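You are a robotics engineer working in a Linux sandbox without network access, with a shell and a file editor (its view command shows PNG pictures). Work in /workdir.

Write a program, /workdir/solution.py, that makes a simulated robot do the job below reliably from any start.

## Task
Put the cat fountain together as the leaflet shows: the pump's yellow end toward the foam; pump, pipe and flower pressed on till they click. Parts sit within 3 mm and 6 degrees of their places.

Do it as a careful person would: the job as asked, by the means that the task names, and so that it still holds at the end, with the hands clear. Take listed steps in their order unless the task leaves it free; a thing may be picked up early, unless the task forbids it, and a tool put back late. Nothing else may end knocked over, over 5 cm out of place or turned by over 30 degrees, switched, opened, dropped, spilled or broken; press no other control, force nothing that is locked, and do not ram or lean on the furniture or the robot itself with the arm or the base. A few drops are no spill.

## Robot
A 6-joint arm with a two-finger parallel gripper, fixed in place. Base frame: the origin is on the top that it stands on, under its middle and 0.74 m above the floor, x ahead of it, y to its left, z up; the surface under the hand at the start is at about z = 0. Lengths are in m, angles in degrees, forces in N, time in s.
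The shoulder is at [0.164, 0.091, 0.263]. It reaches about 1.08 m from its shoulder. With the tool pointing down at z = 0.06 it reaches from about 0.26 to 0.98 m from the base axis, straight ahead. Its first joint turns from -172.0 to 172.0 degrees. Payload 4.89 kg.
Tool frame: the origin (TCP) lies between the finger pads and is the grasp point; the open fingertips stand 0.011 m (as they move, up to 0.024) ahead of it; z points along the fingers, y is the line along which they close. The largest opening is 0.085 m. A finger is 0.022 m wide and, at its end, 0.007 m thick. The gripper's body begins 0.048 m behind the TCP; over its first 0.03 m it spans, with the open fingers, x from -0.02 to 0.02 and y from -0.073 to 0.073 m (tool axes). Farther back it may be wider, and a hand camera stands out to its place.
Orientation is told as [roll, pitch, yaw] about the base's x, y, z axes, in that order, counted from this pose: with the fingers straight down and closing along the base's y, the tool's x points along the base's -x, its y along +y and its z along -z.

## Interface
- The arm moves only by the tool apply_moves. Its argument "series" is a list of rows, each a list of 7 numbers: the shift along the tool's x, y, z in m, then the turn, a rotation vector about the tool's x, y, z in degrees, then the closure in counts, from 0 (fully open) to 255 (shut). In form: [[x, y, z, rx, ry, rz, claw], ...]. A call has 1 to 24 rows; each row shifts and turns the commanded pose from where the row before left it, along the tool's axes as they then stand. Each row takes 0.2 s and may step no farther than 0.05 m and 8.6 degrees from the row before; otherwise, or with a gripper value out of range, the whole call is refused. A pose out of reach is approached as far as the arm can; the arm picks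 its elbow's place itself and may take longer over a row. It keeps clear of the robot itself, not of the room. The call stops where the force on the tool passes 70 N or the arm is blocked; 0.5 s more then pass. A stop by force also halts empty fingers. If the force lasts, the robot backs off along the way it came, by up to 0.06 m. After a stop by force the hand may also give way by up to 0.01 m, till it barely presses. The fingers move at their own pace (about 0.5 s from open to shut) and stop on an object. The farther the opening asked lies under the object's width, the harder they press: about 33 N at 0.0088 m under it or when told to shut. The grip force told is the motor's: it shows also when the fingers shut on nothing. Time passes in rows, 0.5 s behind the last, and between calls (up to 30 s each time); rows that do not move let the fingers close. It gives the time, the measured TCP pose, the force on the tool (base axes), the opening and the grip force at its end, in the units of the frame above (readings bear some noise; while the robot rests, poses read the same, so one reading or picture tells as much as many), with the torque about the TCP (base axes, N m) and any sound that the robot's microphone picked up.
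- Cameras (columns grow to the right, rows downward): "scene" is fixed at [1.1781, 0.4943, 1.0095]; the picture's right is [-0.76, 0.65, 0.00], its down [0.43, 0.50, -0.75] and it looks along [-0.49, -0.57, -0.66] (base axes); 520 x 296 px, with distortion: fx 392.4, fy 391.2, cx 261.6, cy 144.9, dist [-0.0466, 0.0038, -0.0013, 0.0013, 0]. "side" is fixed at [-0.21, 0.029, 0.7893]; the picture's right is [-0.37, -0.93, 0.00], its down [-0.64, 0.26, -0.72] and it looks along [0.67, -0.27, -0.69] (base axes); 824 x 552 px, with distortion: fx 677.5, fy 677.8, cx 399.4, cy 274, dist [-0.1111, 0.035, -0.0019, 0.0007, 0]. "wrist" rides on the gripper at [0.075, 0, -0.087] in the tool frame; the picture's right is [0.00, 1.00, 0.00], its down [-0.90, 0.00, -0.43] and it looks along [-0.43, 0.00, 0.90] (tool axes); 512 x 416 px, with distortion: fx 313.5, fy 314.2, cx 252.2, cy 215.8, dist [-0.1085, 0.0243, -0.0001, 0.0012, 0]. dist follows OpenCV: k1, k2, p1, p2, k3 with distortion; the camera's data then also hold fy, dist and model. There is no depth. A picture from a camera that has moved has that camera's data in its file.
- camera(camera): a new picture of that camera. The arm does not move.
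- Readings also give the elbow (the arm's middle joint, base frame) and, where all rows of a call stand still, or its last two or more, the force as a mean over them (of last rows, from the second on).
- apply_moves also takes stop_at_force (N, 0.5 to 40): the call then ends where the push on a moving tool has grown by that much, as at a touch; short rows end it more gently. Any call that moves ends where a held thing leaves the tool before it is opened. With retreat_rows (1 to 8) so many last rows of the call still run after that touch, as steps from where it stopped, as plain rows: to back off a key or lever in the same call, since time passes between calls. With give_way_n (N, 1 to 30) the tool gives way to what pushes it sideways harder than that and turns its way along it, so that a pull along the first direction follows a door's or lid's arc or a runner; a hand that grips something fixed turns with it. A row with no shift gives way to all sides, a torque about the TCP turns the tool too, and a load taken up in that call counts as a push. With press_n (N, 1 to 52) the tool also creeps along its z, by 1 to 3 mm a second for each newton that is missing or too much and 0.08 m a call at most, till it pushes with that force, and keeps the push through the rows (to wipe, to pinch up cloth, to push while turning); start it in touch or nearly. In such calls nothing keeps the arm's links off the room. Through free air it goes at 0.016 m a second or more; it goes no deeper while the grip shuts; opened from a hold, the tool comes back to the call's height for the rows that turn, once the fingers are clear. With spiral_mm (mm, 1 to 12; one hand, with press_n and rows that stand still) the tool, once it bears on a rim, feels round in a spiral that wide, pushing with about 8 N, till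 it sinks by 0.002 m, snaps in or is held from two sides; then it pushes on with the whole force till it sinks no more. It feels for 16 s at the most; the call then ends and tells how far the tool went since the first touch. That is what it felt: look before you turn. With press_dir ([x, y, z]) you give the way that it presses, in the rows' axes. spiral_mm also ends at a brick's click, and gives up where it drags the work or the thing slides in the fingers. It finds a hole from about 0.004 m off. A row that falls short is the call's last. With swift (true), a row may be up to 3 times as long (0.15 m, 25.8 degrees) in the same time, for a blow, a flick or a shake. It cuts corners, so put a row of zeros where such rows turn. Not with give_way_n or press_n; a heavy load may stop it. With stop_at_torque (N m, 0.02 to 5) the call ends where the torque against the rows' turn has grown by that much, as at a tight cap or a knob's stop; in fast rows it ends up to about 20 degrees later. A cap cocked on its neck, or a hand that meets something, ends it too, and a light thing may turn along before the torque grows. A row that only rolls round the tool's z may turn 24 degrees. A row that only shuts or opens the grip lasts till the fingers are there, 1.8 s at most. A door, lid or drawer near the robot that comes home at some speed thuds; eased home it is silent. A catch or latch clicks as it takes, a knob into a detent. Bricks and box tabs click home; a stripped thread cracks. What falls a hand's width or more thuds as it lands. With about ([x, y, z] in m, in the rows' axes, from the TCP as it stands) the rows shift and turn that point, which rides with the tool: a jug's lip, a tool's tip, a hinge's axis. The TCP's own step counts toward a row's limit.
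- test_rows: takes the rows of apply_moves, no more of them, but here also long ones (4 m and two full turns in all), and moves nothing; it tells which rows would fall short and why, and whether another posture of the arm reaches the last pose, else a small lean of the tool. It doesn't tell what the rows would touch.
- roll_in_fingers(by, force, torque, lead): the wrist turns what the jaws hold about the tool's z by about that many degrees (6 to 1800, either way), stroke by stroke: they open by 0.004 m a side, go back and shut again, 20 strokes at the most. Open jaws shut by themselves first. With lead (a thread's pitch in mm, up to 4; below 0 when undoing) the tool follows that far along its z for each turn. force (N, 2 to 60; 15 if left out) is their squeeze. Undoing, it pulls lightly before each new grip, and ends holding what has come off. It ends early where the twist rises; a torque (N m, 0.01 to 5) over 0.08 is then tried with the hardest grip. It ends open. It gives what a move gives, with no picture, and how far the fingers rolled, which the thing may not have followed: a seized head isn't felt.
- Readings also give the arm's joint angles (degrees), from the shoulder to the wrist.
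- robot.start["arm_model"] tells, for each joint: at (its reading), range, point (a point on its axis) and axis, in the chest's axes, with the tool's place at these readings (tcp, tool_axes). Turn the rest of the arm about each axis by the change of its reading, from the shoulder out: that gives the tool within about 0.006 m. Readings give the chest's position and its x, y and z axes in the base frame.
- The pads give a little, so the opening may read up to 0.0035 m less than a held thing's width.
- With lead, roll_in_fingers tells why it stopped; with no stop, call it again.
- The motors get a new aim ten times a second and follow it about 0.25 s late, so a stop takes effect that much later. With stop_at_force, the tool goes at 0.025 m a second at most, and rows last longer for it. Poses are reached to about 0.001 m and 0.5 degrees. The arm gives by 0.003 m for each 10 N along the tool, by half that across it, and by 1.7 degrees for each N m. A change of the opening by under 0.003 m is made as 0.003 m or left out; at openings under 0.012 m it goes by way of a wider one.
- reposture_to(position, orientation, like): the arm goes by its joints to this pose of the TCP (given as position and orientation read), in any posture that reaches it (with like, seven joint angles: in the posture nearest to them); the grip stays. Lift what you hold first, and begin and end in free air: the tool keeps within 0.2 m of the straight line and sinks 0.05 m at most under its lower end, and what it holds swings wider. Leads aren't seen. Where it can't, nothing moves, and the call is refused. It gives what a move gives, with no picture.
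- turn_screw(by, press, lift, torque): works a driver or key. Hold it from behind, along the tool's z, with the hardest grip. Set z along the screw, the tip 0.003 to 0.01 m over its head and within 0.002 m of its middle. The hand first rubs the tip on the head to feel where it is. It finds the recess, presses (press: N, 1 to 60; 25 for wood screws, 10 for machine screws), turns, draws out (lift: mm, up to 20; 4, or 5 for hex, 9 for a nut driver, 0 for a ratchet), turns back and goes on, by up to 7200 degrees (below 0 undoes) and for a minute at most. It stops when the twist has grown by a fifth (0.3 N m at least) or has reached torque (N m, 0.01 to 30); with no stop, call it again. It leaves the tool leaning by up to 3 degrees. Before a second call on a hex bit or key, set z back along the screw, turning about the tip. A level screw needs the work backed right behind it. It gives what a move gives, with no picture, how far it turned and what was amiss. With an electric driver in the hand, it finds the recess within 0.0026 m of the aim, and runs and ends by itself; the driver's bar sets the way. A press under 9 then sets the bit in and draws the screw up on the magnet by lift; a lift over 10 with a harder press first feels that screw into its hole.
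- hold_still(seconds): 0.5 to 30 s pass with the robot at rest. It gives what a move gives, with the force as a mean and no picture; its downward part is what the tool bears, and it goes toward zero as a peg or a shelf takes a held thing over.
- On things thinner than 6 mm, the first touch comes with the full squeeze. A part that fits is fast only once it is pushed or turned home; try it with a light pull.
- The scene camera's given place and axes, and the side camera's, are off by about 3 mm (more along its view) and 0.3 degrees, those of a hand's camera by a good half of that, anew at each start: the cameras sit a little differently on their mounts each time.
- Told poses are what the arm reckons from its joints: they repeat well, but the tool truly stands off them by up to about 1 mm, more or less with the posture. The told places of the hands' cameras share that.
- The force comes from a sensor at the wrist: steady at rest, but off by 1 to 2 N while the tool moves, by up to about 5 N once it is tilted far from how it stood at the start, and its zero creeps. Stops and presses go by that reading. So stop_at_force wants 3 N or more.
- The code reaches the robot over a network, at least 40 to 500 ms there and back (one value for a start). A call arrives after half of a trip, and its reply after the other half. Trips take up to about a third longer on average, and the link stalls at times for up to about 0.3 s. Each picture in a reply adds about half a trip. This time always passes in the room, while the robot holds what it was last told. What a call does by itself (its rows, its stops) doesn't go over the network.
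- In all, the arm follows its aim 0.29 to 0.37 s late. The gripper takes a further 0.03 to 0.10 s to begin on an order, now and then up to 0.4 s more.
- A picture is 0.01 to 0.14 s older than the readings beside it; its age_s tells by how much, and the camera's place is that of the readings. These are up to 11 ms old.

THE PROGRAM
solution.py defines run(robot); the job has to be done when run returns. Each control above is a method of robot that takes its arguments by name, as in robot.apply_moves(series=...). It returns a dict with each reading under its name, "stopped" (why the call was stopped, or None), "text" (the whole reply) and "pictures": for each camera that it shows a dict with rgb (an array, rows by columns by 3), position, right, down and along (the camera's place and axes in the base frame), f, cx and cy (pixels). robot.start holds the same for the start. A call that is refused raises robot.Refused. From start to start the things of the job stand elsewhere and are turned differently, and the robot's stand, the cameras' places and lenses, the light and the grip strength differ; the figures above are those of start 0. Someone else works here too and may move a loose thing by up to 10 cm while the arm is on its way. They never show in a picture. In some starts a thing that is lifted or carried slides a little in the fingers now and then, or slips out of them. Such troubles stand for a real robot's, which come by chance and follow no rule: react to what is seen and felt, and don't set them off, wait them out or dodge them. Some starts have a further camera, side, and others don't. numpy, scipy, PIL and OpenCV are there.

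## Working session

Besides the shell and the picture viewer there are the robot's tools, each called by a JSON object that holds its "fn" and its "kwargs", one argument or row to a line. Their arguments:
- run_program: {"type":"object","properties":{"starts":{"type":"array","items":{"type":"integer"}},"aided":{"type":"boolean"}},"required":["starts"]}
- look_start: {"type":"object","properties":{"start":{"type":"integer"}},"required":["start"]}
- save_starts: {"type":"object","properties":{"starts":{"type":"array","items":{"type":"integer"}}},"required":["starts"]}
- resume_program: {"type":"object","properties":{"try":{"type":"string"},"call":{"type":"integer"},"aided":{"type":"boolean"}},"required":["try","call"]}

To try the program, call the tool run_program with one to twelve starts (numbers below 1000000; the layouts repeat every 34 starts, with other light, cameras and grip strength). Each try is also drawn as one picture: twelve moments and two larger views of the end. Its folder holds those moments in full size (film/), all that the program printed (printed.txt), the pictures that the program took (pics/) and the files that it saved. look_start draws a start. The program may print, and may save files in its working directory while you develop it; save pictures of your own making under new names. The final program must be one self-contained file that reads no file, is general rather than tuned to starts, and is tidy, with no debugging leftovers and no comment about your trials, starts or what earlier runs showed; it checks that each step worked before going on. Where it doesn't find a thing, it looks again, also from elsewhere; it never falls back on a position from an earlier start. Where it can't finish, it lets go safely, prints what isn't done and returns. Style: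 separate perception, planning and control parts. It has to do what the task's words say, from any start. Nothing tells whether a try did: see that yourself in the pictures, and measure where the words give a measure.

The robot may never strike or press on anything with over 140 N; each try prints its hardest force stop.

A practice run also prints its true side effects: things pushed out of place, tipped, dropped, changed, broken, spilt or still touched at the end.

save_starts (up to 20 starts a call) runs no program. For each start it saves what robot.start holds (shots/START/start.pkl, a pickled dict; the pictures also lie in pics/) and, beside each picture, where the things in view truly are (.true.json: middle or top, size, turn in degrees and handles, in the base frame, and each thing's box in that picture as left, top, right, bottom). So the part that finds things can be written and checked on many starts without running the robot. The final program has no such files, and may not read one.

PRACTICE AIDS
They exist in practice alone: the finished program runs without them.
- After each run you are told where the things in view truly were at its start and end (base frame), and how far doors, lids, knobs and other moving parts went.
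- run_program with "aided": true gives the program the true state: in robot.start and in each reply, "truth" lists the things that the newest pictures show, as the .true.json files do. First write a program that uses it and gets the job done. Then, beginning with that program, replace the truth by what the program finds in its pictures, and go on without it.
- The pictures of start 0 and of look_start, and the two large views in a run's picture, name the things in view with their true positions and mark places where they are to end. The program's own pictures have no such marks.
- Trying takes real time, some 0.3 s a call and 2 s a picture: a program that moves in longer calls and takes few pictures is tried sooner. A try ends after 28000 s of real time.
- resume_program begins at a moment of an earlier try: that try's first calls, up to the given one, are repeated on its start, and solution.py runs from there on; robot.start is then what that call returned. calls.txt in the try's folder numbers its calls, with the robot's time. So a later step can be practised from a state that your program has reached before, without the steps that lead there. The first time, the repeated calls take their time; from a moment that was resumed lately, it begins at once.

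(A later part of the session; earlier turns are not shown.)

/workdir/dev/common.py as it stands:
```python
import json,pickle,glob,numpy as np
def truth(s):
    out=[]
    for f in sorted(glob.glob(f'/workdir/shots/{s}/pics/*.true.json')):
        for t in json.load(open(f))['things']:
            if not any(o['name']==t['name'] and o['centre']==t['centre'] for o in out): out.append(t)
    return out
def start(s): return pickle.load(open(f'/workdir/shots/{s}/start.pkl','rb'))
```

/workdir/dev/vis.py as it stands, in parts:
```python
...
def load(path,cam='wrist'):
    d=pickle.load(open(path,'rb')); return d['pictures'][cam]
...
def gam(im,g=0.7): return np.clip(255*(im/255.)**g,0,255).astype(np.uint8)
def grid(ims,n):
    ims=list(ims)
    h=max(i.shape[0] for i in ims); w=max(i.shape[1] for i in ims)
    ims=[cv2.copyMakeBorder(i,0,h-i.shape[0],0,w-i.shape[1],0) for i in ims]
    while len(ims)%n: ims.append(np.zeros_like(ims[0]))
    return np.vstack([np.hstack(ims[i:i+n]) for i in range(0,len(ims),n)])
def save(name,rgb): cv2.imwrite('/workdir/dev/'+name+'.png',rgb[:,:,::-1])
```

View /workdir/dev/a.png

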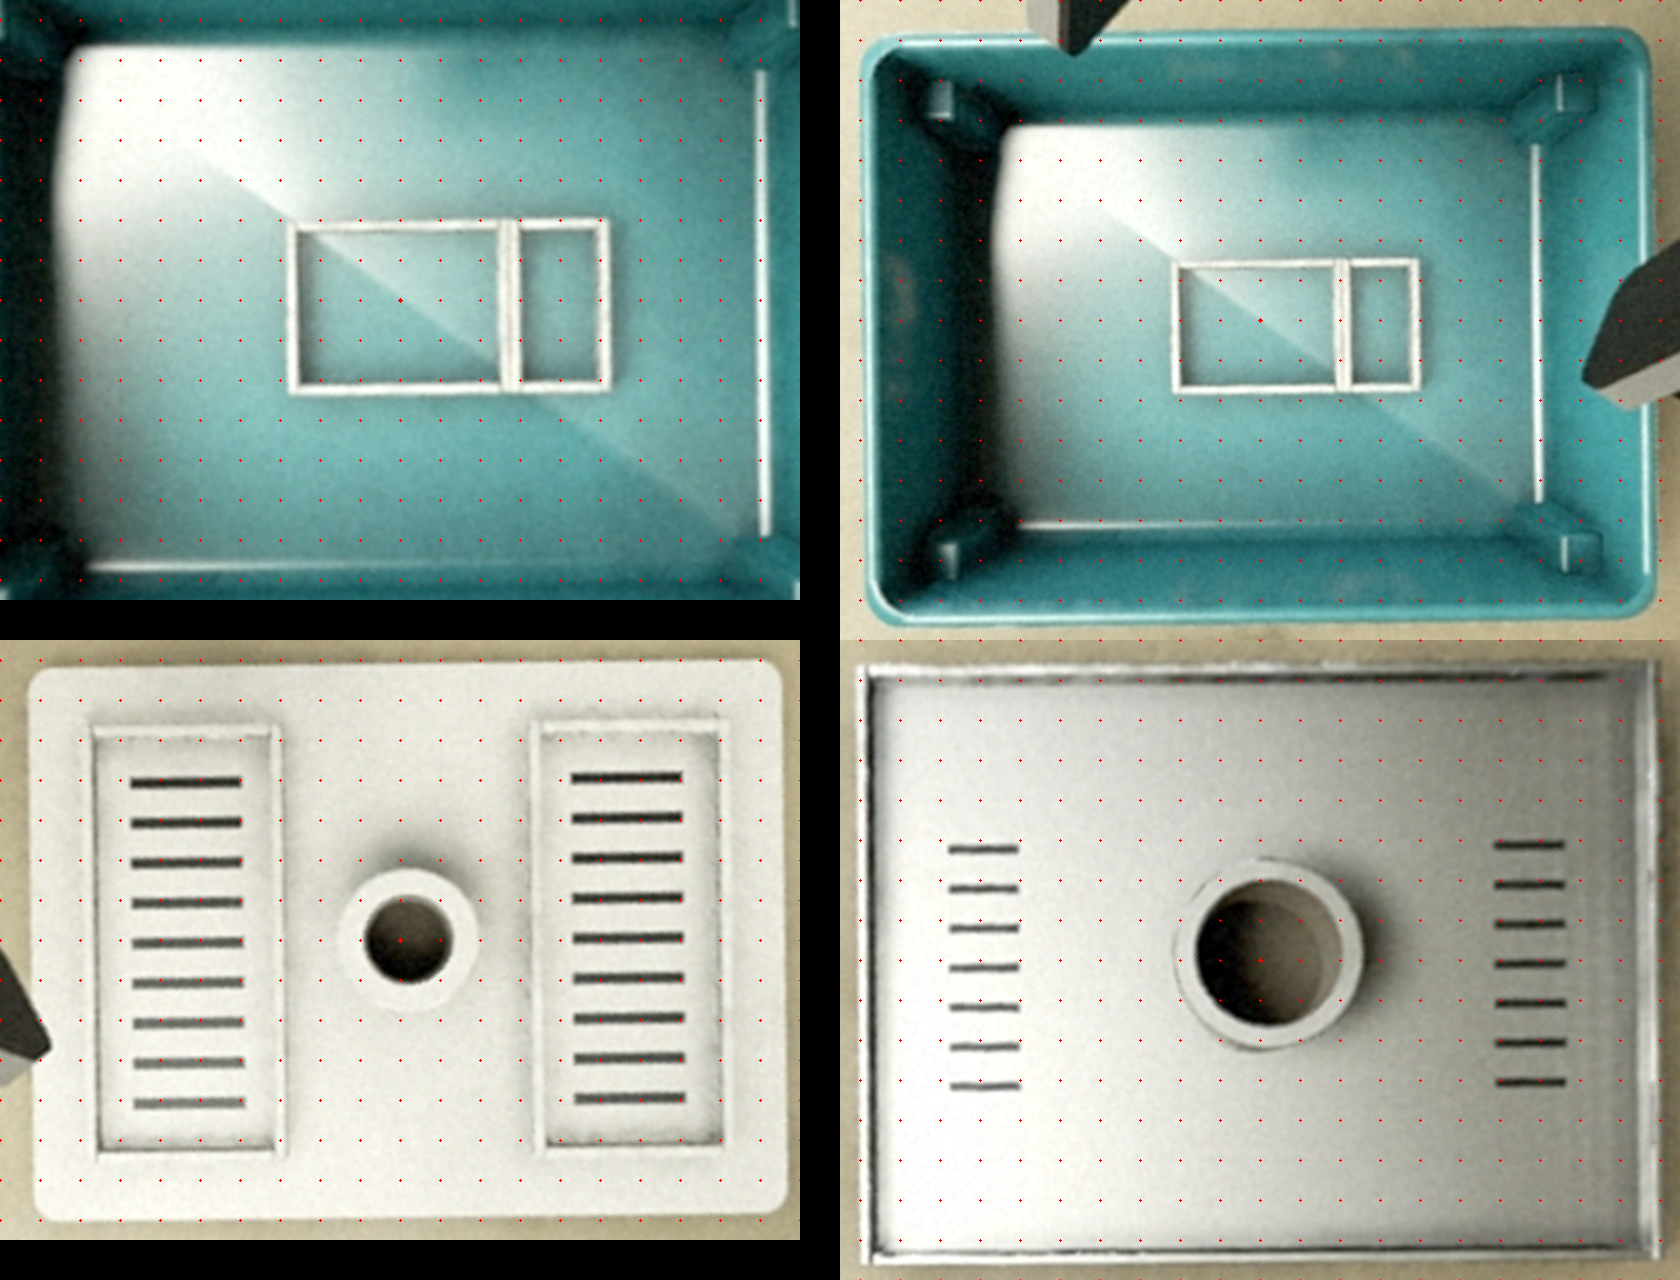

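View /workdir/dev/b.png

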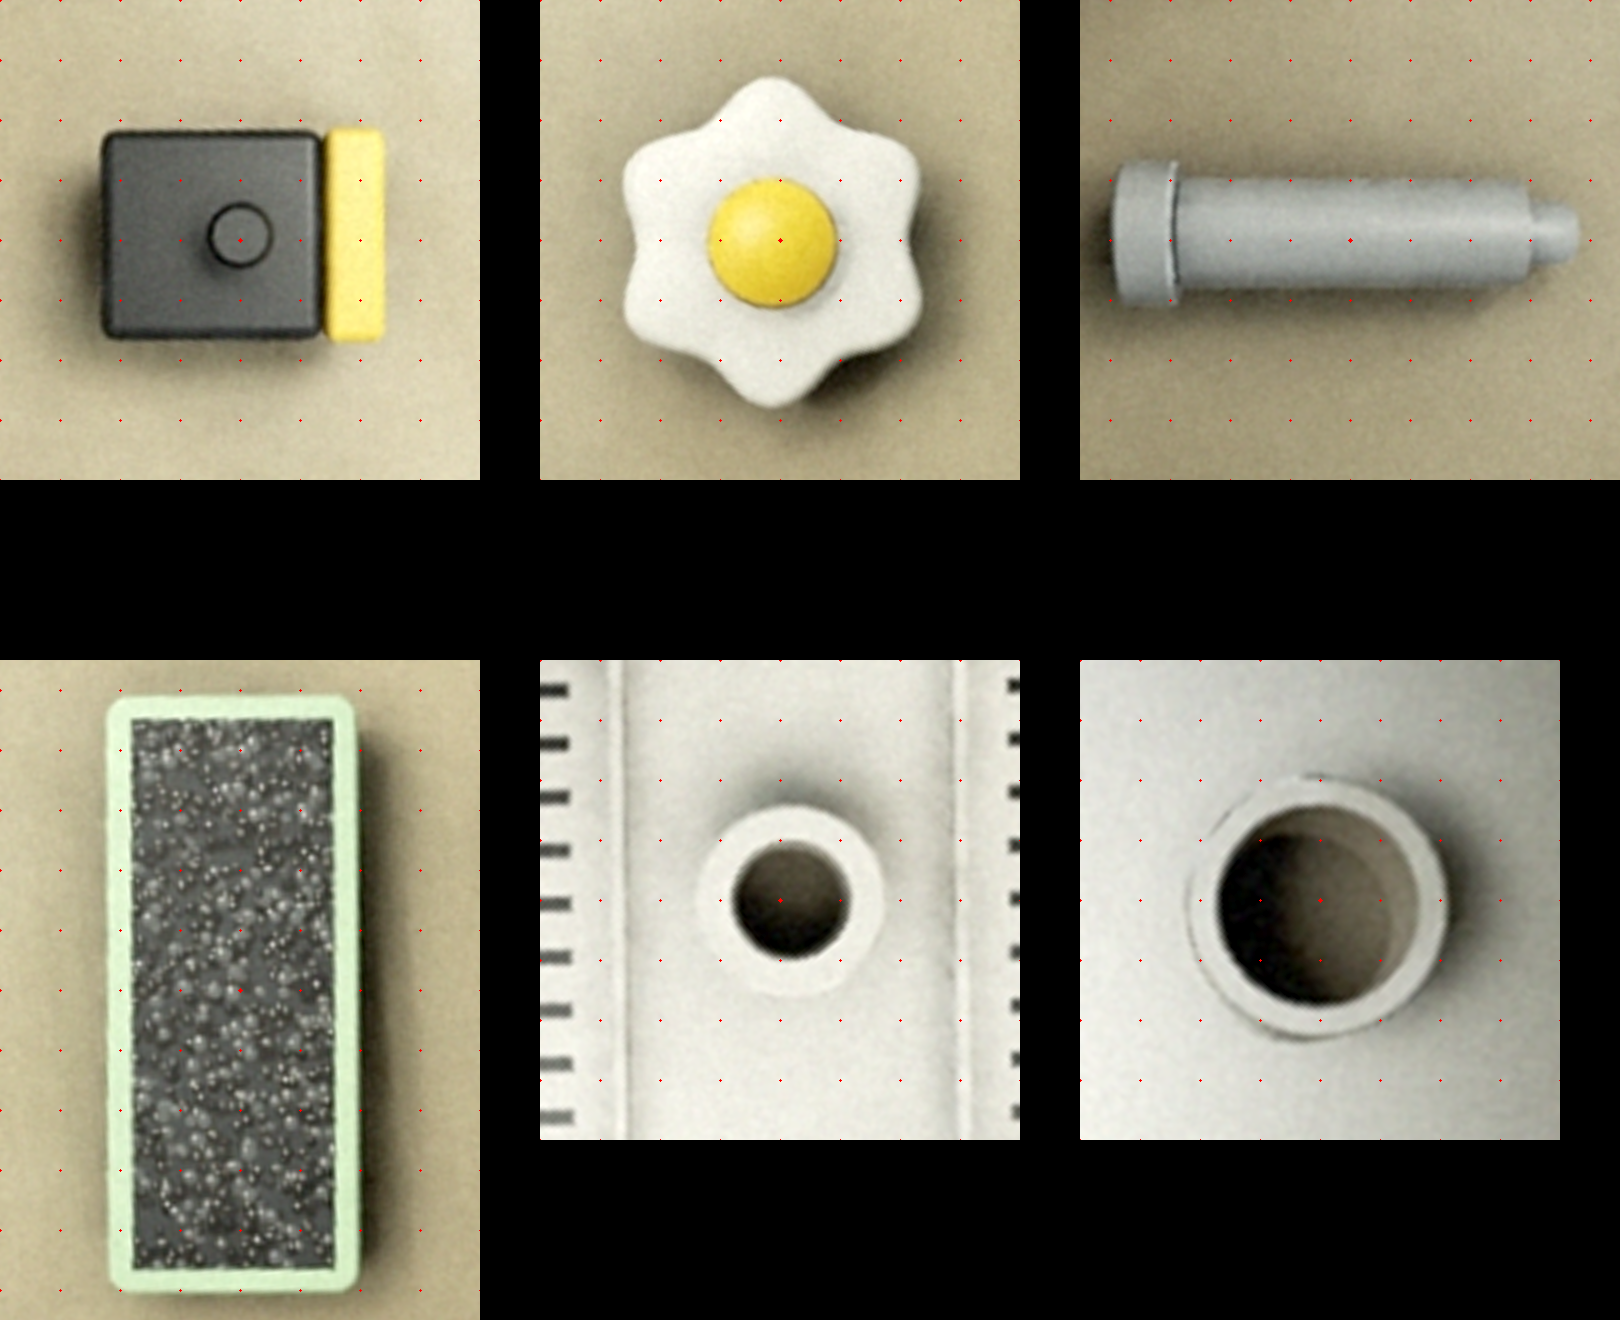

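```bash
mkdir -p /workdir/dev/src; cd /workdir/dev/src; cat > a0_head.py <<'E'
"""Puts the cat fountain together in the order of its leaflet.

Pump, foam, riser pipe, filter holder, two carbon filters, dish and flower go into
the bowl one after the other. Each part is found by fitting its edge model to the
hand camera's pictures, is measured again in the fingers, is fed in under force
control, and is checked in its place before the next one is fetched.

Sections: geometry, part models, perception, planning, control.
Lengths are in metres, angles in degrees, and poses are 4 x 4 matrices.
"""
import itertools
from collections import namedtuple
from dataclasses import dataclass, field

import cv2
import numpy as np
from scipy import ndimage
from scipy.spatial.transform import Rotation

# ======================================================================================
# Geometry
# ======================================================================================

X, Y, Z = np.eye(3)


def pose(rotation=None, position=(0.0, 0.0, 0.0)):
    matrix = np.eye(4)
    if rotation is not None:
        matrix[:3, :3] = rotation
    matrix[:3, 3] = position
    return matrix


def shift(x=0.0, y=0.0, z=0.0):
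    return pose(position=(x, y, z))


def turn(axis, degrees):
    return pose(cv2.Rodrigues(np.radians(degrees) * np.asarray(axis, float))[0])


def nudge(step):
    """Pose from a shift (three lengths) and a rotation vector (three angles)."""
    return pose(cv2.Rodrigues(np.radians(np.asarray(step[3:6], float)))[0], step[:3])


def flat_pose(x, y, yaw, z=0.0):
    return shift(x, y, z) @ turn(Z, yaw)


def inverse(matrix):
    return pose(matrix[:3, :3].T, -matrix[:3, :3].T @ matrix[:3, 3])


def moved(matrix, points):
    return np.asarray(points, float) @ matrix[:3, :3].T + matrix[:3, 3]


def unit(vectors):
    return vectors / np.maximum(np.linalg.norm(vectors, axis=-1, keepdims=True), 1e-12)


def wrap(angle, period=360.0):
    return (angle + period / 2) % period - period / 2


def heading(vector):
    return np.degrees(np.arctan2(vector[1], vector[0]))


def angle_between(a, b):
    return np.degrees(np.arccos(np.clip(unit(a) @ unit(b), -1.0, 1.0)))


def rotation_vector(matrix):
    return np.degrees(Rotation.from_matrix(matrix[:3, :3]).as_rotvec())


def distance(a, b):
    return float(np.linalg.norm(a[:3, 3] - b[:3, 3]))


class Solid:
    """A convex body: the points p with normals @ p <= offsets."""

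    def __init__(self, normals, offsets):
        self.normals, self.offsets = normals, offsets

    @classmethod
    def box(cls, low, high):
        return cls(np.vstack([np.eye(3), -np.eye(3)]), np.r_[high, -np.asarray(low, float)])

    @classmethod
    def drum(cls, radius, bottom, top, sides=16):
        angles = np.arange(sides) * 2 * np.pi / sides
        normals = np.vstack([np.c_[np.cos(angles), np.sin(angles), 0 * angles], Z, -Z])
        return cls(normals, np.r_[np.full(sides, radius), top, -bottom])

    def at(self, matrix, grown=0.0):
        normals = self.normals @ matrix[:3, :3].T
        return Solid(normals, self.offsets + normals @ matrix[:3, 3] + grown)

    def gaps(self, points):
        """How far each point lies outside (never more than its true distance)."""
        return (points @ self.normals.T - self.offsets).max(axis=-1)

    def hides(self, points):
        """Whether the body lies between the origin and each point."""
        rate = points @ self.normals.T
        share = self.offsets / np.where(np.abs(rate) < 1e-12, 1e-12, rate)
        enters = np.where(rate < 0, share, 0.0).max(axis=1)
        leaves = np.where(rate >= 0, share, 1.0).min(axis=1)
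        return np.maximum(enters, 0.0) < np.minimum(leaves, 1.0)


E
cat > a1_shapes.py <<'E'
# ======================================================================================
# Part models
# ======================================================================================

DARKER, EITHER, LIGHTER = -1.0, 0.0, 1.0


def rounded_rectangle(x0, x1, y0, y1, radius=0.0):
    """Corner points, anticlockwise."""
    corners = ((x1, y1, -1, -1), (x0, y1, 1, -1), (x0, y0, 1, 1), (x1, y0, -1, 1))
    points = []
    for quarter, (x, y, sx, sy) in enumerate(corners):
        for angle in np.radians(90 * quarter + np.linspace(0, 90, 4 if radius else 1)):
            points.append((x + radius * (sx + np.cos(angle)), y + radius * (sy + np.sin(angle))))
    return np.array(points)


def circle(radius, count=28):
    angles = np.arange(count) * 2 * np.pi / count
    return np.reshape(radius, (-1, 1)) / np.cos(np.pi / count) * np.c_[np.cos(angles), np.sin(angles)]


class Shape:
    """The edges that a thing shows in a picture, and the solids that it fills.

    An edge sample is directed and has the thing on its left. It shows while its left
    face is turned to the camera and its right face away (a zero normal sets no
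    condition). A rounded edge shows one radius farther to the right.
    """

    def __init__(self, spacing=0.002):
        self.spacing = spacing
        self.samples = np.zeros((0, 15))
        self.solids = []

    def edge(self, start, end, left=(0, 0, 0), right=(0, 0, 0), radius=0.0, tone=EITHER, weight=1.0):
        start, end = np.asarray(start, float), np.asarray(end, float)
        length = np.linalg.norm(end - start)
        count = max(1, round(length / self.spacing))
        points = start + np.outer((np.arange(count) + 0.5) / count, end - start)
        weight *= min(1.0, length / self.spacing)
        common = np.r_[unit(end - start), left, right, radius, tone, weight]
        self.samples = np.vstack([self.samples, np.c_[points, np.tile(common, (count, 1))]])

    def mark(self, outline, z, **look):
        """An outline on a face that looks up."""
        for a, b in zip(outline, np.roll(outline, -1, axis=0)):
            self.edge((*a, z), (*b, z), left=Z, **look)

    def prism(self, outline, bottom, top, foot=0.5, **look):
        """The silhouette of an upright prism; foot weighs its lower edge, often in shadow."""
        sides = unit(np.roll(outline, -1, axis=0) - outline)
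        normals = np.c_[sides[:, 1], -sides[:, 0], np.zeros(len(sides))]
        low = dict(look, weight=foot * look.get("weight", 1.0))
        for a, b, normal, before in zip(outline, np.roll(outline, -1, axis=0), normals,
                                        np.roll(normals, 1, axis=0)):
            self.edge((*a, top), (*b, top), Z, normal, **look)
            self.edge((*b, top), (*a, top), normal, Z, **look)
            self.edge((*a, bottom), (*b, bottom), normal, -Z, **low)
            self.edge((*b, bottom), (*a, bottom), -Z, normal, **low)
            if top - bottom > 0.004:
                self.edge((*a, bottom), (*a, top), before, normal, **look)
                self.edge((*a, top), (*a, bottom), normal, before, **look)

    def block(self, low, high, radius, **look):
        """A box with rounded edges."""
        (x0, y0, z0), (x1, y1, z1) = np.add(low, radius), np.subtract(high, radius)
        self.prism(rounded_rectangle(x0, x1, y0, y1), z0, z1, radius=radius, **look)
        self.solids.append(Solid.box(low, high))

    def cylinder(self, radius, bottom, top, ends=(1.0, 1.0), **look):
        """A cylinder about z; ends weighs its lower and upper rims."""
        self.edge((0, 0, bottom), (0, 0, top), radius=radius, **look)
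        self.edge((0, 0, top), (0, 0, bottom), radius=radius, **look)
        rim = circle(radius)
        for a, b in zip(rim, np.roll(rim, -1, axis=0)):
            normal = unit(np.r_[a + b, 0.0])
            for z, end, weight in ((bottom, -Z, ends[0]), (top, Z, ends[1])):
                if weight:
                    rim_look = dict(look, weight=weight * look.get("weight", 1.0))
                    first, second = ((*a, z), (*b, z)) if end[2] > 0 else ((*b, z), (*a, z))
                    self.edge(first, second, end, normal, **rim_look)
                    self.edge(second, first, normal, end, **rim_look)
        self.solids.append(Solid.drum(radius, bottom, top))

    def slots(self, middle, half_length, half_width, count, z):
        """Two rows of dark slots, a centimetre apart, on both sides of the middle."""
        for x, y in itertools.product((-middle, middle), (np.arange(count) - count // 2) * 0.01):
            self.mark(rounded_rectangle(x - half_length, x + half_length, y - half_width, y + half_width),
                      z, tone=DARKER, weight=0.6)

    def visible(self, place, blockers=()):
        """The samples that show with the shape at this place in the camera's frame."""
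        samples = self.samples
        towards = unit(inverse(place)[:3, 3] - samples[:, :3])
        left, right = samples[:, 6:9], samples[:, 9:12]
        shows = (((left * towards).sum(axis=1) > 0) | ~left.any(axis=1)) & ((right * towards).sum(axis=1) <= 0)
        outward = np.cross(samples[:, 3:6], towards)
        shows &= np.linalg.norm(outward, axis=1) > 0.2
        points = samples[:, :3] + samples[:, 12:13] * unit(outward)
        seen = moved(place, points)
        shows &= seen[:, 2] > 0.02
        for solid in [own.at(place, -0.0007) for own in self.solids] + list(blockers):
            shows[shows] = ~solid.hides(seen[shows])
        return np.flatnonzero(shows), points[shows]


E
cat > ../proto_models.py <<'E'
def m_bowl(d):
    s=Shape(0.003); r=d['rr']
    s.prism(rounded_rectangle(-d['hx']+r,d['hx']-r,-d['hy']+r,d['hy']-r,0.009),0.066,d['top']-r,foot=0.0,radius=r)
    s.samples=s.samples[s.samples[:,14]>0]
    s.spacing=0.002
    zt=d['zt']; zf=d['zf']
    s.prism(rounded_rectangle(-d['ox'],d['ox2'],-d['oy'],d['oy']),zf,zt,tone=LIGHTER,foot=1.0)
    for x0,x1,y in ((-d['ix'],d['ix'],d['iy']),(d['f0'],d['f1'],d['fy'])):
        s.prism(rounded_rectangle(x0,x1,-y,y)[::-1],zf,zt,tone=LIGHTER,foot=1.0)
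    s.solids=[Solid.box((-.1,.071,0),(.1,.075,.07)),Solid.box((-.1,-.075,0),(.1,-.071,.07)),Solid.box((.096,-.075,0),(.1,.075,.07)),Solid.box((-.1,-.075,0),(-.096,.075,.07))]
    return s
def m_holder(d):
    s=Shape(0.003)
    s.prism(rounded_rectangle(-d['hx'],d['hx'],-d['hy'],d['hy'],0.006),0.0,d['zp'],tone=LIGHTER)
    s.slots(d['sx'],d['sl'],d['sw'],9,d['zs'])
    s.mark(circle(d['ri']),d['top'],tone=DARKER)
    s.cylinder(d['ro'],d['zp'],d['top'],ends=(0,1),weight=0.3)
    return s
def m_dish(d):
    s=Shape(0.003)
    s.prism(rounded_rectangle(-d['hx'],d['hx'],-d['hy'],d['hy']),d['zb'],d['zr'],weight=0.5)
    s.slots(d['sx'],d['sl'],d['sw'],7,d['zs'])
    s.mark(circle(d['ri']),d['top'],tone=DARKER)
    s.cylinder(d['ro'],d['zs'],d['top'],ends=(0,1),weight=0.3)
    return s
def m_pump(d):
    s=Shape(0.0015)
    s.block((-d['hx'],-d['hy'],0),(d['xb'],d['hy'],d['top']),d['r'],tone=DARKER)
    s.block((d['xy'],-d['hy2'],0),(d['hx2'],d['hy2'],d['top2']),d['r2'])
    s.cylinder(d['rs'],d['top'],d['zs'],ends=(0,1),weight=0.5)
    return s
def m_strainer(d):
    s=Shape(0.0015); s.block((-d['hx'],-d['hy'],0),(d['hx'],d['hy'],d['top']),d['r']); return s
def m_filter(d):
    s=Shape(0.003); r=d['r']
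    s.prism(rounded_rectangle(-d['hx']+r,d['hx']-r,-d['hy']+r,d['hy']-r,0.003),r,d['top']-r,radius=r)
    s.mark(rounded_rectangle(-d['ix'],d['ix'],-d['iy'],d['iy']),d['zi'],tone=DARKER)
    s.solids.append(Solid.box((-.02,-.049,0),(.02,.049,.015)))
    return s
def m_spout(d):
    s=Shape(0.0015); a=np.arange(60)*2*np.pi/60; r=d['r']
    s.prism(circle(d['R']-r-d['A']*np.cos(6*a)+d['B']*np.cos(12*a),60),d['z0']+r,d['z1']-r,radius=r,tone=LIGHTER,foot=1.0)
    s.solids.append(Solid.drum(0.021,0.014,0.02))
    s.cylinder(d['ry'],d['zy'],d['top'],ends=(1,1),tone=DARKER)
    return s
def m_pipe(d):
    s=Shape(0.0015)
    s.cylinder(d['rf'],0,d['zf']); s.cylinder(d['rb'],d['zf'],d['zb'],ends=(0,1)); s.cylinder(d['rs'],d['zb'],d['top'],ends=(0,1))
    return s
DIMS=dict(
 bowl=dict(hx=.1,hy=.075,top=.07,rr=.002,zt=.009,zf=.005,ox=.028,ox2=.0525,oy=.022,ix=.025,iy=.019,f0=.0305,f1=.0495,fy=.019),
 holder=dict(hx=.094,hy=.069,zp=.004,sx=.055,sl=.014,sw=.00125,zs=.004,ri=.0105,ro=.017,top=.03),
 dish=dict(hx=.1,hy=.075,zb=.006,zr=.016,sx=.069,sl=.009,sw=.001,zs=.009,ri=.018,ro=.0235,top=.034),
 pump=dict(hx=.024,hy=.018,xb=.014,top=.032,r=.002,xy=.014,hy2=.018,hx2=.024,top2=.032,r2=.0015,rs=.0055,zs=.04),
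 strainer=dict(hx=.009,hy=.018,top=.028,r=.0015),
 filter=dict(hx=.021,hy=.05,top=.016,r=.001,ix=.017,iy=.046,zi=.016),
 spout=dict(R=.025,A=.0025,B=0.0,z0=.012,z1=.022,r=.001,ry=.011,zy=.022,top=.026),
 pipe=dict(rf=.012,zf=.01,rb=.009,zb=.067,rs=.0055,top=.075))
E
cat > a3_fit.py <<'E'
# ======================================================================================
# Perception: pictures and edge fitting
# ======================================================================================

class View:
    """A picture and its camera. The hand camera's also knows where the hand was."""

    def __init__(self, picture, tool=None, opening=None):
        axes = np.column_stack([picture["right"], picture["down"], picture["along"]])
        self.told = pose(Rotation.from_matrix(axes).as_matrix(), picture["position"])
        self.camera = self.told
        self.tool, self.opening = tool, opening
        self.focal = np.array([picture["f"], picture.get("fy", picture["f"])])
        self.centre = np.array([picture["cx"], picture["cy"]])
        self.lens = np.array(picture.get("dist", np.zeros(5)), float)
        self.rgb = np.asarray(picture["rgb"], np.float32)
        self.size = np.array(self.rgb.shape[1::-1])
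        smooth = cv2.GaussianBlur(self.rgb, (0, 0), 0.8)
        self.slopes = [cv2.Sobel(smooth, cv2.CV_32F, dx, 1 - dx, scale=0.125) for dx in (1, 0)]
        steepness = np.sqrt((self.slopes[0] ** 2 + self.slopes[1] ** 2).mean(axis=2))
        self.grain = max(0.4, float(np.percentile(steepness, 40)))

    def pixels(self, points):
        """Where points given in the camera's frame show."""
        flat = np.clip(points[..., :2] / np.maximum(points[..., 2:], 1e-6), -1.5, 1.5)
        x, y = flat[..., 0], flat[..., 1]
        k1, k2, p1, p2, k3 = self.lens
        r2 = x * x + y * y
        gain = 1 + r2 * (k1 + r2 * (k2 + r2 * k3))
        bent = np.stack([x * gain + 2 * p1 * x * y + p2 * (r2 + 2 * x * x),
                         y * gain + p1 * (r2 + 2 * y * y) + 2 * p2 * x * y], axis=-1)
        return self.centre + self.focal * bent

    def project(self, points):
        return self.pixels(moved(inverse(self.camera), points))

    def contains(self, pixels, margin=2):
        return ((pixels >= margin) & (pixels <= self.size - 1 - margin)).all(axis=-1)


def lookup(image, pixels):
    return cv2.remap(image, pixels.astype(np.float32), None, cv2.INTER_LINEAR, borderMode=cv2.BORDER_REPLICATE)


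# A shape in a view: place(x) is its pose in the camera's frame for the unknowns x,
# and the blockers are solids in that frame which may stand in the way.
Sight = namedtuple("Sight", "view shape place blockers")
Fit = namedtuple("Fit", "x score count spread")


class EdgeScan:
    """Edge strength across every visible sample, and how the unknowns would move it."""

    STEP = 0.5

    def __init__(self, sights, x, sigma, reach):
        self.offsets = np.arange(-reach, reach + 0.01, self.STEP)
        scans = [self._scan(sight, x, sigma) for sight in sights]
        self.strength, self.slope, self.weight = (np.concatenate(column) for column in zip(*scans))
        before, middle, after = self.strength[:, :-2], self.strength[:, 1:-1], self.strength[:, 2:]
        self.peaks = np.where((middle > before) & (middle >= after), middle, 0.0)
        bend = np.minimum(before - 2 * middle + after, -1e-9)
        self.peak_at = self.offsets[1:-1] + self.STEP * np.clip(0.5 * (before - after) / bend, -0.5, 0.5)

    def _scan(self, sight, x, sigma):
        view, place = sight.view, sight.place(x)
        index, points = sight.shape.visible(place, sight.blockers)
        pixels = view.pixels(moved(place, points))
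        inside = view.contains(pixels)
        samples, points, pixels = sight.shape.samples[index[inside]], points[inside], pixels[inside]
        if not len(points):
            return np.zeros((0, len(self.offsets))), np.zeros((0, len(x))), np.zeros(0)
        along = unit(view.pixels(moved(place, points + 1e-4 * samples[:, 3:6])) - pixels)
        across = np.c_[-along[:, 1], along[:, 0]]
        slope = np.column_stack([
            ((view.pixels(moved(sight.place(x + 0.01 * step), points)) - pixels) * across).sum(axis=1) / 0.01
            for step in np.diag(sigma)])
        line = pixels[:, None] + self.offsets[None, :, None] * across[:, None]
        gx, gy = (sum(lookup(image, line + side * along[:, None]) for side in (-1.0, 0.0, 1.0)) / 3
                  for image in view.slopes)
        normal = gx * across[:, :1, None] + gy * across[:, 1:, None]
        tangent = gx * along[:, :1, None] + gy * along[:, 1:, None]
        steep = np.sqrt(np.maximum(0.0, (normal ** 2 - 2 * tangent ** 2).mean(axis=2)))
        steep[normal.sum(axis=2) * samples[:, 13:14] > 0] *= 0.25
        steep = np.maximum(0.0, steep - view.grain)
        return steep / (steep + 2.0 + 2 * view.grain), slope, samples[:, 14]

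    def guesses(self, start, keep=6):
        """The best of many trial steps (in units of sigma), spread over the prior."""
        trials = start + np.random.default_rng(0).uniform(-2, 2, (2500, len(start)))
        some = np.linspace(0, len(self.weight) - 1, min(400, len(self.weight))).astype(int)
        width = self.offsets[-1] / 8 / self.STEP
        broad = ndimage.gaussian_filter1d(ndimage.maximum_filter1d(self.strength[some], int(width) + 1), width / 2)
        at = np.rint((trials @ self.slope[some].T - self.offsets[0]) / self.STEP).astype(int)
        within = (at >= 0) & (at < len(self.offsets))
        scores = (broad[np.arange(len(some)), np.clip(at, 0, len(self.offsets) - 1)] * within) @ self.weight[some]
        return trials[np.argsort(-scores)[:keep]]

    def _match(self, step, width):
        miss = self.peak_at - (self.slope @ step)[:, None]
        merit = self.peaks * np.exp(-0.5 * (miss / width) ** 2)
        rows, best = np.arange(len(merit)), merit.argmax(axis=1)
        return miss[rows, best], merit[rows, best] * self.weight

    def settle(self, step, prior, widths):
        """Robust least squares from a first step; gives the step, its score and its covariance."""
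        for width in widths:
            miss, merit = self._match(step, width)
            stiffness = self.slope.T @ (self.slope * merit[:, None]) * 0.3 + np.eye(len(step))
            step = step + np.linalg.solve(stiffness, self.slope.T @ (merit * miss) * 0.3 + prior - step)
        score = self._match(step, 0.8)[1].sum() / self.weight.sum()
        return step, score, np.linalg.inv(stiffness)


def fit_edges(sights, sigma, reach=16.0, start=None):
    """The unknowns x, expected within sigma of zero, that best lay the shapes on the pictures."""
    sigma = np.asarray(sigma, float)
    x = np.zeros(len(sigma)) if start is None else np.array(start, float)
    for stage, span in enumerate((reach, 5.0, 3.0)):
        scan = EdgeScan(sights, x, sigma, span)
        if len(scan.weight) < 12:
            return Fit(x, 0.0, 0, sigma)
        prior, steps, widths = -x / sigma, [np.zeros(len(x))], (1.5, 1.0, 0.8, 0.7, 0.7)
        if stage == 0 and reach > 5:
            steps, widths = steps + list(scan.guesses(prior)), (3.0, 2.5, 2.0) + widths
        results = [scan.settle(step, prior, widths) for step in steps]
        step, score, covariance = max(results, key=lambda result: result[1] - 0.002 * ((result[0] - prior) ** 2).sum())
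        x = x + step * sigma
    return Fit(x, score, len(scan.weight), np.sqrt(np.diag(covariance)) * sigma)


E
cd ..; cat > ba.py <<'E'
import sys
exec(''.join(open('/workdir/dev/src/'+f).read() for f in('a0_head.py','a1_shapes.py','a3_fit.py'))+open('proto_models.py').read())
from vis import load,gam,grid,save
from common import truth
np.set_printoptions(suppress=True,precision=2,linewidth=170)
T={t['name'].split()[1]:t for t in truth(17) if not(t['name']=='carbon filter' and t['centre'][0]>0.5)}
FING=[Solid.box((-.013,.04,-.07),(.013,.08,.013)),Solid.box((-.013,-.08,-.07),(.013,-.04,.013)),Solid.box((-.04,-.04,-.2),(.02,.04,-.047))]
MOUNT=pose(np.column_stack([[0,1,0],[-0.90268,0,-0.4303],[-0.4303,0,0.90268]]),(0.075,0,-0.0878))
BL=[f.at(inverse(MOUNT)) for f in FING]
def base(n):
    t=T[n]; P=flat_pose(*t['centre'][:2],t['yaw'])
    if n=='pipe': P=P@shift(0,0,0.0106)@turn(Y,92.6)@shift(0,0,-0.0375)
    return P
V={n:[View(load(f'../runs/006_start17/{n}_{i}.pkl')) for i in range(9)] for n in DIMS}
def draw(v,shape,place,bl,f=2,box=None):
    im=cv2.resize(gam(v.rgb,0.8),None,fx=f,fy=f,interpolation=cv2.INTER_CUBIC)
    i,p=shape.visible(place,bl); uv=v.pixels(moved(place,p))
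    for u in uv: cv2.circle(im,tuple(np.rint(((u+0.5)*f-0.5)*8).astype(int)),8,(255,0,0),-1,cv2.LINE_AA,3)
    if box: im=im[box[1]*f:box[3]*f,box[0]*f:box[2]*f]
    return im
# hand-eye from holder
def sights(n,shape,he=None):
    B=base(n); C=pose(None,B[:3,3]*[1,1,0])
    def mk(v):
        def place(x):
            H=nudge(x[3:9]) if he is None else he
            return inverse(v.told@H)@C@flat_pose(x[0],x[1],x[2])@inverse(C)@B
        return Sight(v,shape,place,BL)
    return [mk(v) for v in V[n]]
sig=[.002,.002,1,.002,.002,.002,.2,.2,.2]
for n in ('holder','dish','bowl','filter'):
    f=fit_edges(sights(n,globals()['m_'+n](DIMS[n])),sig,10); print(n,f.x*([1e3,1e3,1]+[1e3]*3+[1]*3),round(f.score,2),f.count)
    if n=='holder': HE=nudge(f.x[3:])
ims=[]
for n in DIMS:
    d=dict(DIMS[n]); keys=list(d); mk=globals()['m_'+n]; x=np.zeros(3); sg=np.array([.002,.002,2])
    x=fit_edges(sights(n,mk(d),HE),sg,8).x
    per=np.zeros((9,2))
    for it in range(8):
        sh=mk(d); S=sights(n,sh,HE); A=[];b=[];W=[]
        alts=[mk(dict(d,**{k:d[k]+1e-7})) for k in keys]
        for vi,s in enumerate(S):
            sc=EdgeScan([s],x,sg,4.0); miss,mer=sc._match(np.zeros(3),1.5 if it<3 else 0.8)
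            place=s.place(x); idx,pts=sh.visible(place,BL); uv=s.view.pixels(moved(place,pts)); ok=s.view.contains(uv); idx=idx[ok];pts=pts[ok];uv=uv[ok]
            al=unit(s.view.pixels(moved(place,pts+1e-4*sh.samples[idx,3:6]))-uv); ac=np.c_[-al[:,1],al[:,0]]
            cols=[]
            for a in alts:
                if len(a.samples)!=len(sh.samples): cols.append(np.zeros(len(idx))); continue
                sm=a.samples[idx]; p2=sm[:,:3]+sm[:,12:13]*unit(np.cross(sm[:,3:6],unit(inverse(place)[:3,3]-sm[:,:3])))
                cols.append(((s.view.pixels(moved(place,p2))-uv)*ac).sum(1)/1e-7*0.002)
            A.append(np.c_[sc.slope,np.array(cols).T]); b.append(miss); W.append(mer)
        A=np.vstack(A);b=np.concatenate(b);W=np.concatenate(W)
        pr=np.r_[-x/sg,[(DIMS[n][k]-d[k])/0.002 for k in keys]]
        st=np.linalg.solve(A.T@(A*W[:,None])+np.eye(A.shape[1])*3,A.T@(W*b)+3*pr)
        x=x+st[:3]*sg
        for k,v in zip(keys,st[3:]): d[k]+=v*0.002
    print(n,x*[1e3,1e3,1],{k:round(float(v)*1e3,1) for k,v in d.items()})
    sh=mk(d); S=sights(n,sh,HE)
    F=[fit_edges([s],sg,8) for s in S]; print('   single',np.array([(f.x-x)*[1e3,1e3,1] for f in F]).std(0),np.array([f.score for f in F]))
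    for i in (1,5): ims.append(draw(V[n][i],sh,S[i].place(x),BL,2 if n in('bowl','dish','holder') else 4,(56,40,456,400) if n in('bowl','dish','holder') else (156,126,356,306)))
save('a',grid(ims[0:6:2]+ims[6:7],2)); save('b',grid([ims[7],ims[8],ims[12],ims[15]],2))
E
time python3 ba.py
```

```text
holder [-0.58 -0.36  0.59  0.35 -0.03  0.3  -0.18  0.08  0.08] 0.81 5568
dish [-0.21  1.41  0.46  0.23  0.08 -3.15 -0.09  0.11  0.02] 0.55 4334
bowl [ 0.65  0.25  0.58  0.62  0.03 -4.88 -0.    0.13  0.01] 0.43 3793
filter [-0.09  0.56  0.17  0.12  0.59 -0.35 -0.    0.13  0.05] 0.77 1679
bowl [-0.65  0.63  0.54] {'hx': 100.1, 'hy': 75.0, 'top': 69.8, 'rr': 2.0, 'zt': 13.7, 'zf': 11.5, 'ox': 27.8, 'ox2': 51.8, 'oy': 21.3, 'ix': 24.9, 'iy': 19.7, 'f0': 29.6, 'f1': 49.3, 'fy': 19.1}
   single [0.51 0.13 0.17] [0.72 0.74 0.46 0.44 0.74 0.73 0.68 0.72 0.69]
holder [-0.57 -0.36  0.59] {'hx': 94.0, 'hy': 69.0, 'zp': 4.0, 'sx': 55.0, 'sl': 13.9, 'sw': 1.4, 'zs': 4.0, 'ri': 9.8, 'ro': 15.6, 'top': 29.9}
   single [0.12 0.13 0.01] [0.88 0.88 0.88 0.86 0.88 0.88 0.87 0.87 0.85]
dish [0.05 0.74 0.38] {'hx': 98.6, 'hy': 73.6, 'zb': 5.1, 'zr': 16.5, 'sx': 68.9, 'sl': 8.9, 'sw': 1.2, 'zs': 9.5, 'ri': 16.9, 'ro': 22.0, 'top': 34.2}
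   single [0.15 0.17 0.02] [0.75 0.7  0.71 0.79 0.68 0.68 0.74 0.78 0.61]
pump [ 0.1   0.45 -0.17] {'hx': 23.6, 'hy': 17.7, 'xb': 15.0, 'top': 32.2, 'r': 2.6, 'xy': 14.7, 'hy2': 17.8, 'hx2': 23.9, 'top2': 32.2, 'r2': 1.8, 'rs': 5.5, 'zs': 38.8}
   single [0.15 0.15 0.25] [0.77 0.7  0.56 0.57 0.7  0.66 0.54 0.73 0.69]
strainer [ 0.29 -0.35  0.  ] {'hx': 8.7, 'hy': 17.9, 'top': 27.6, 'r': 1.8}
   single [0.24 0.21 0.24] [0.6  0.56 0.75 0.74 0.6  0.67 0.73 0.72 0.59]
filter [-0.08  0.56  0.12] {'hx': 20.9, 'hy': 49.8, 'top': 15.9, 'r': 0.9, 'ix': 16.9, 'iy': 45.9, 'zi': 16.0}
   single [0.22 0.17 0.03] [0.87 0.81 0.82 0.8  0.83 0.83 0.77 0.88 0.76]
spout [-0.3   0.35  0.54] {'R': 25.2, 'A': 2.5, 'B': 0.2, 'z0': 10.1, 'z1': 19.3, 'r': 1.8, 'ry': 10.8, 'zy': 20.8, 'top': 22.7}
   single [0.19 0.24 0.05] [0.79 0.8  0.7  0.69 0.83 0.78 0.72 0.8  0.69]
pipe [ 0.06  0.46 -0.13] {'rf': 11.9, 'zf': 8.4, 'rb': 8.9, 'zb': 65.3, 'rs': 4.9, 'top': 73.9}
   single [0.17 0.19 0.16] [0.47 0.5  0.52 0.3  0.47 0.48 0.43 0.53 0.41]
real	0m15.656s
user	0m18.098s
sys	0m1.319s
```

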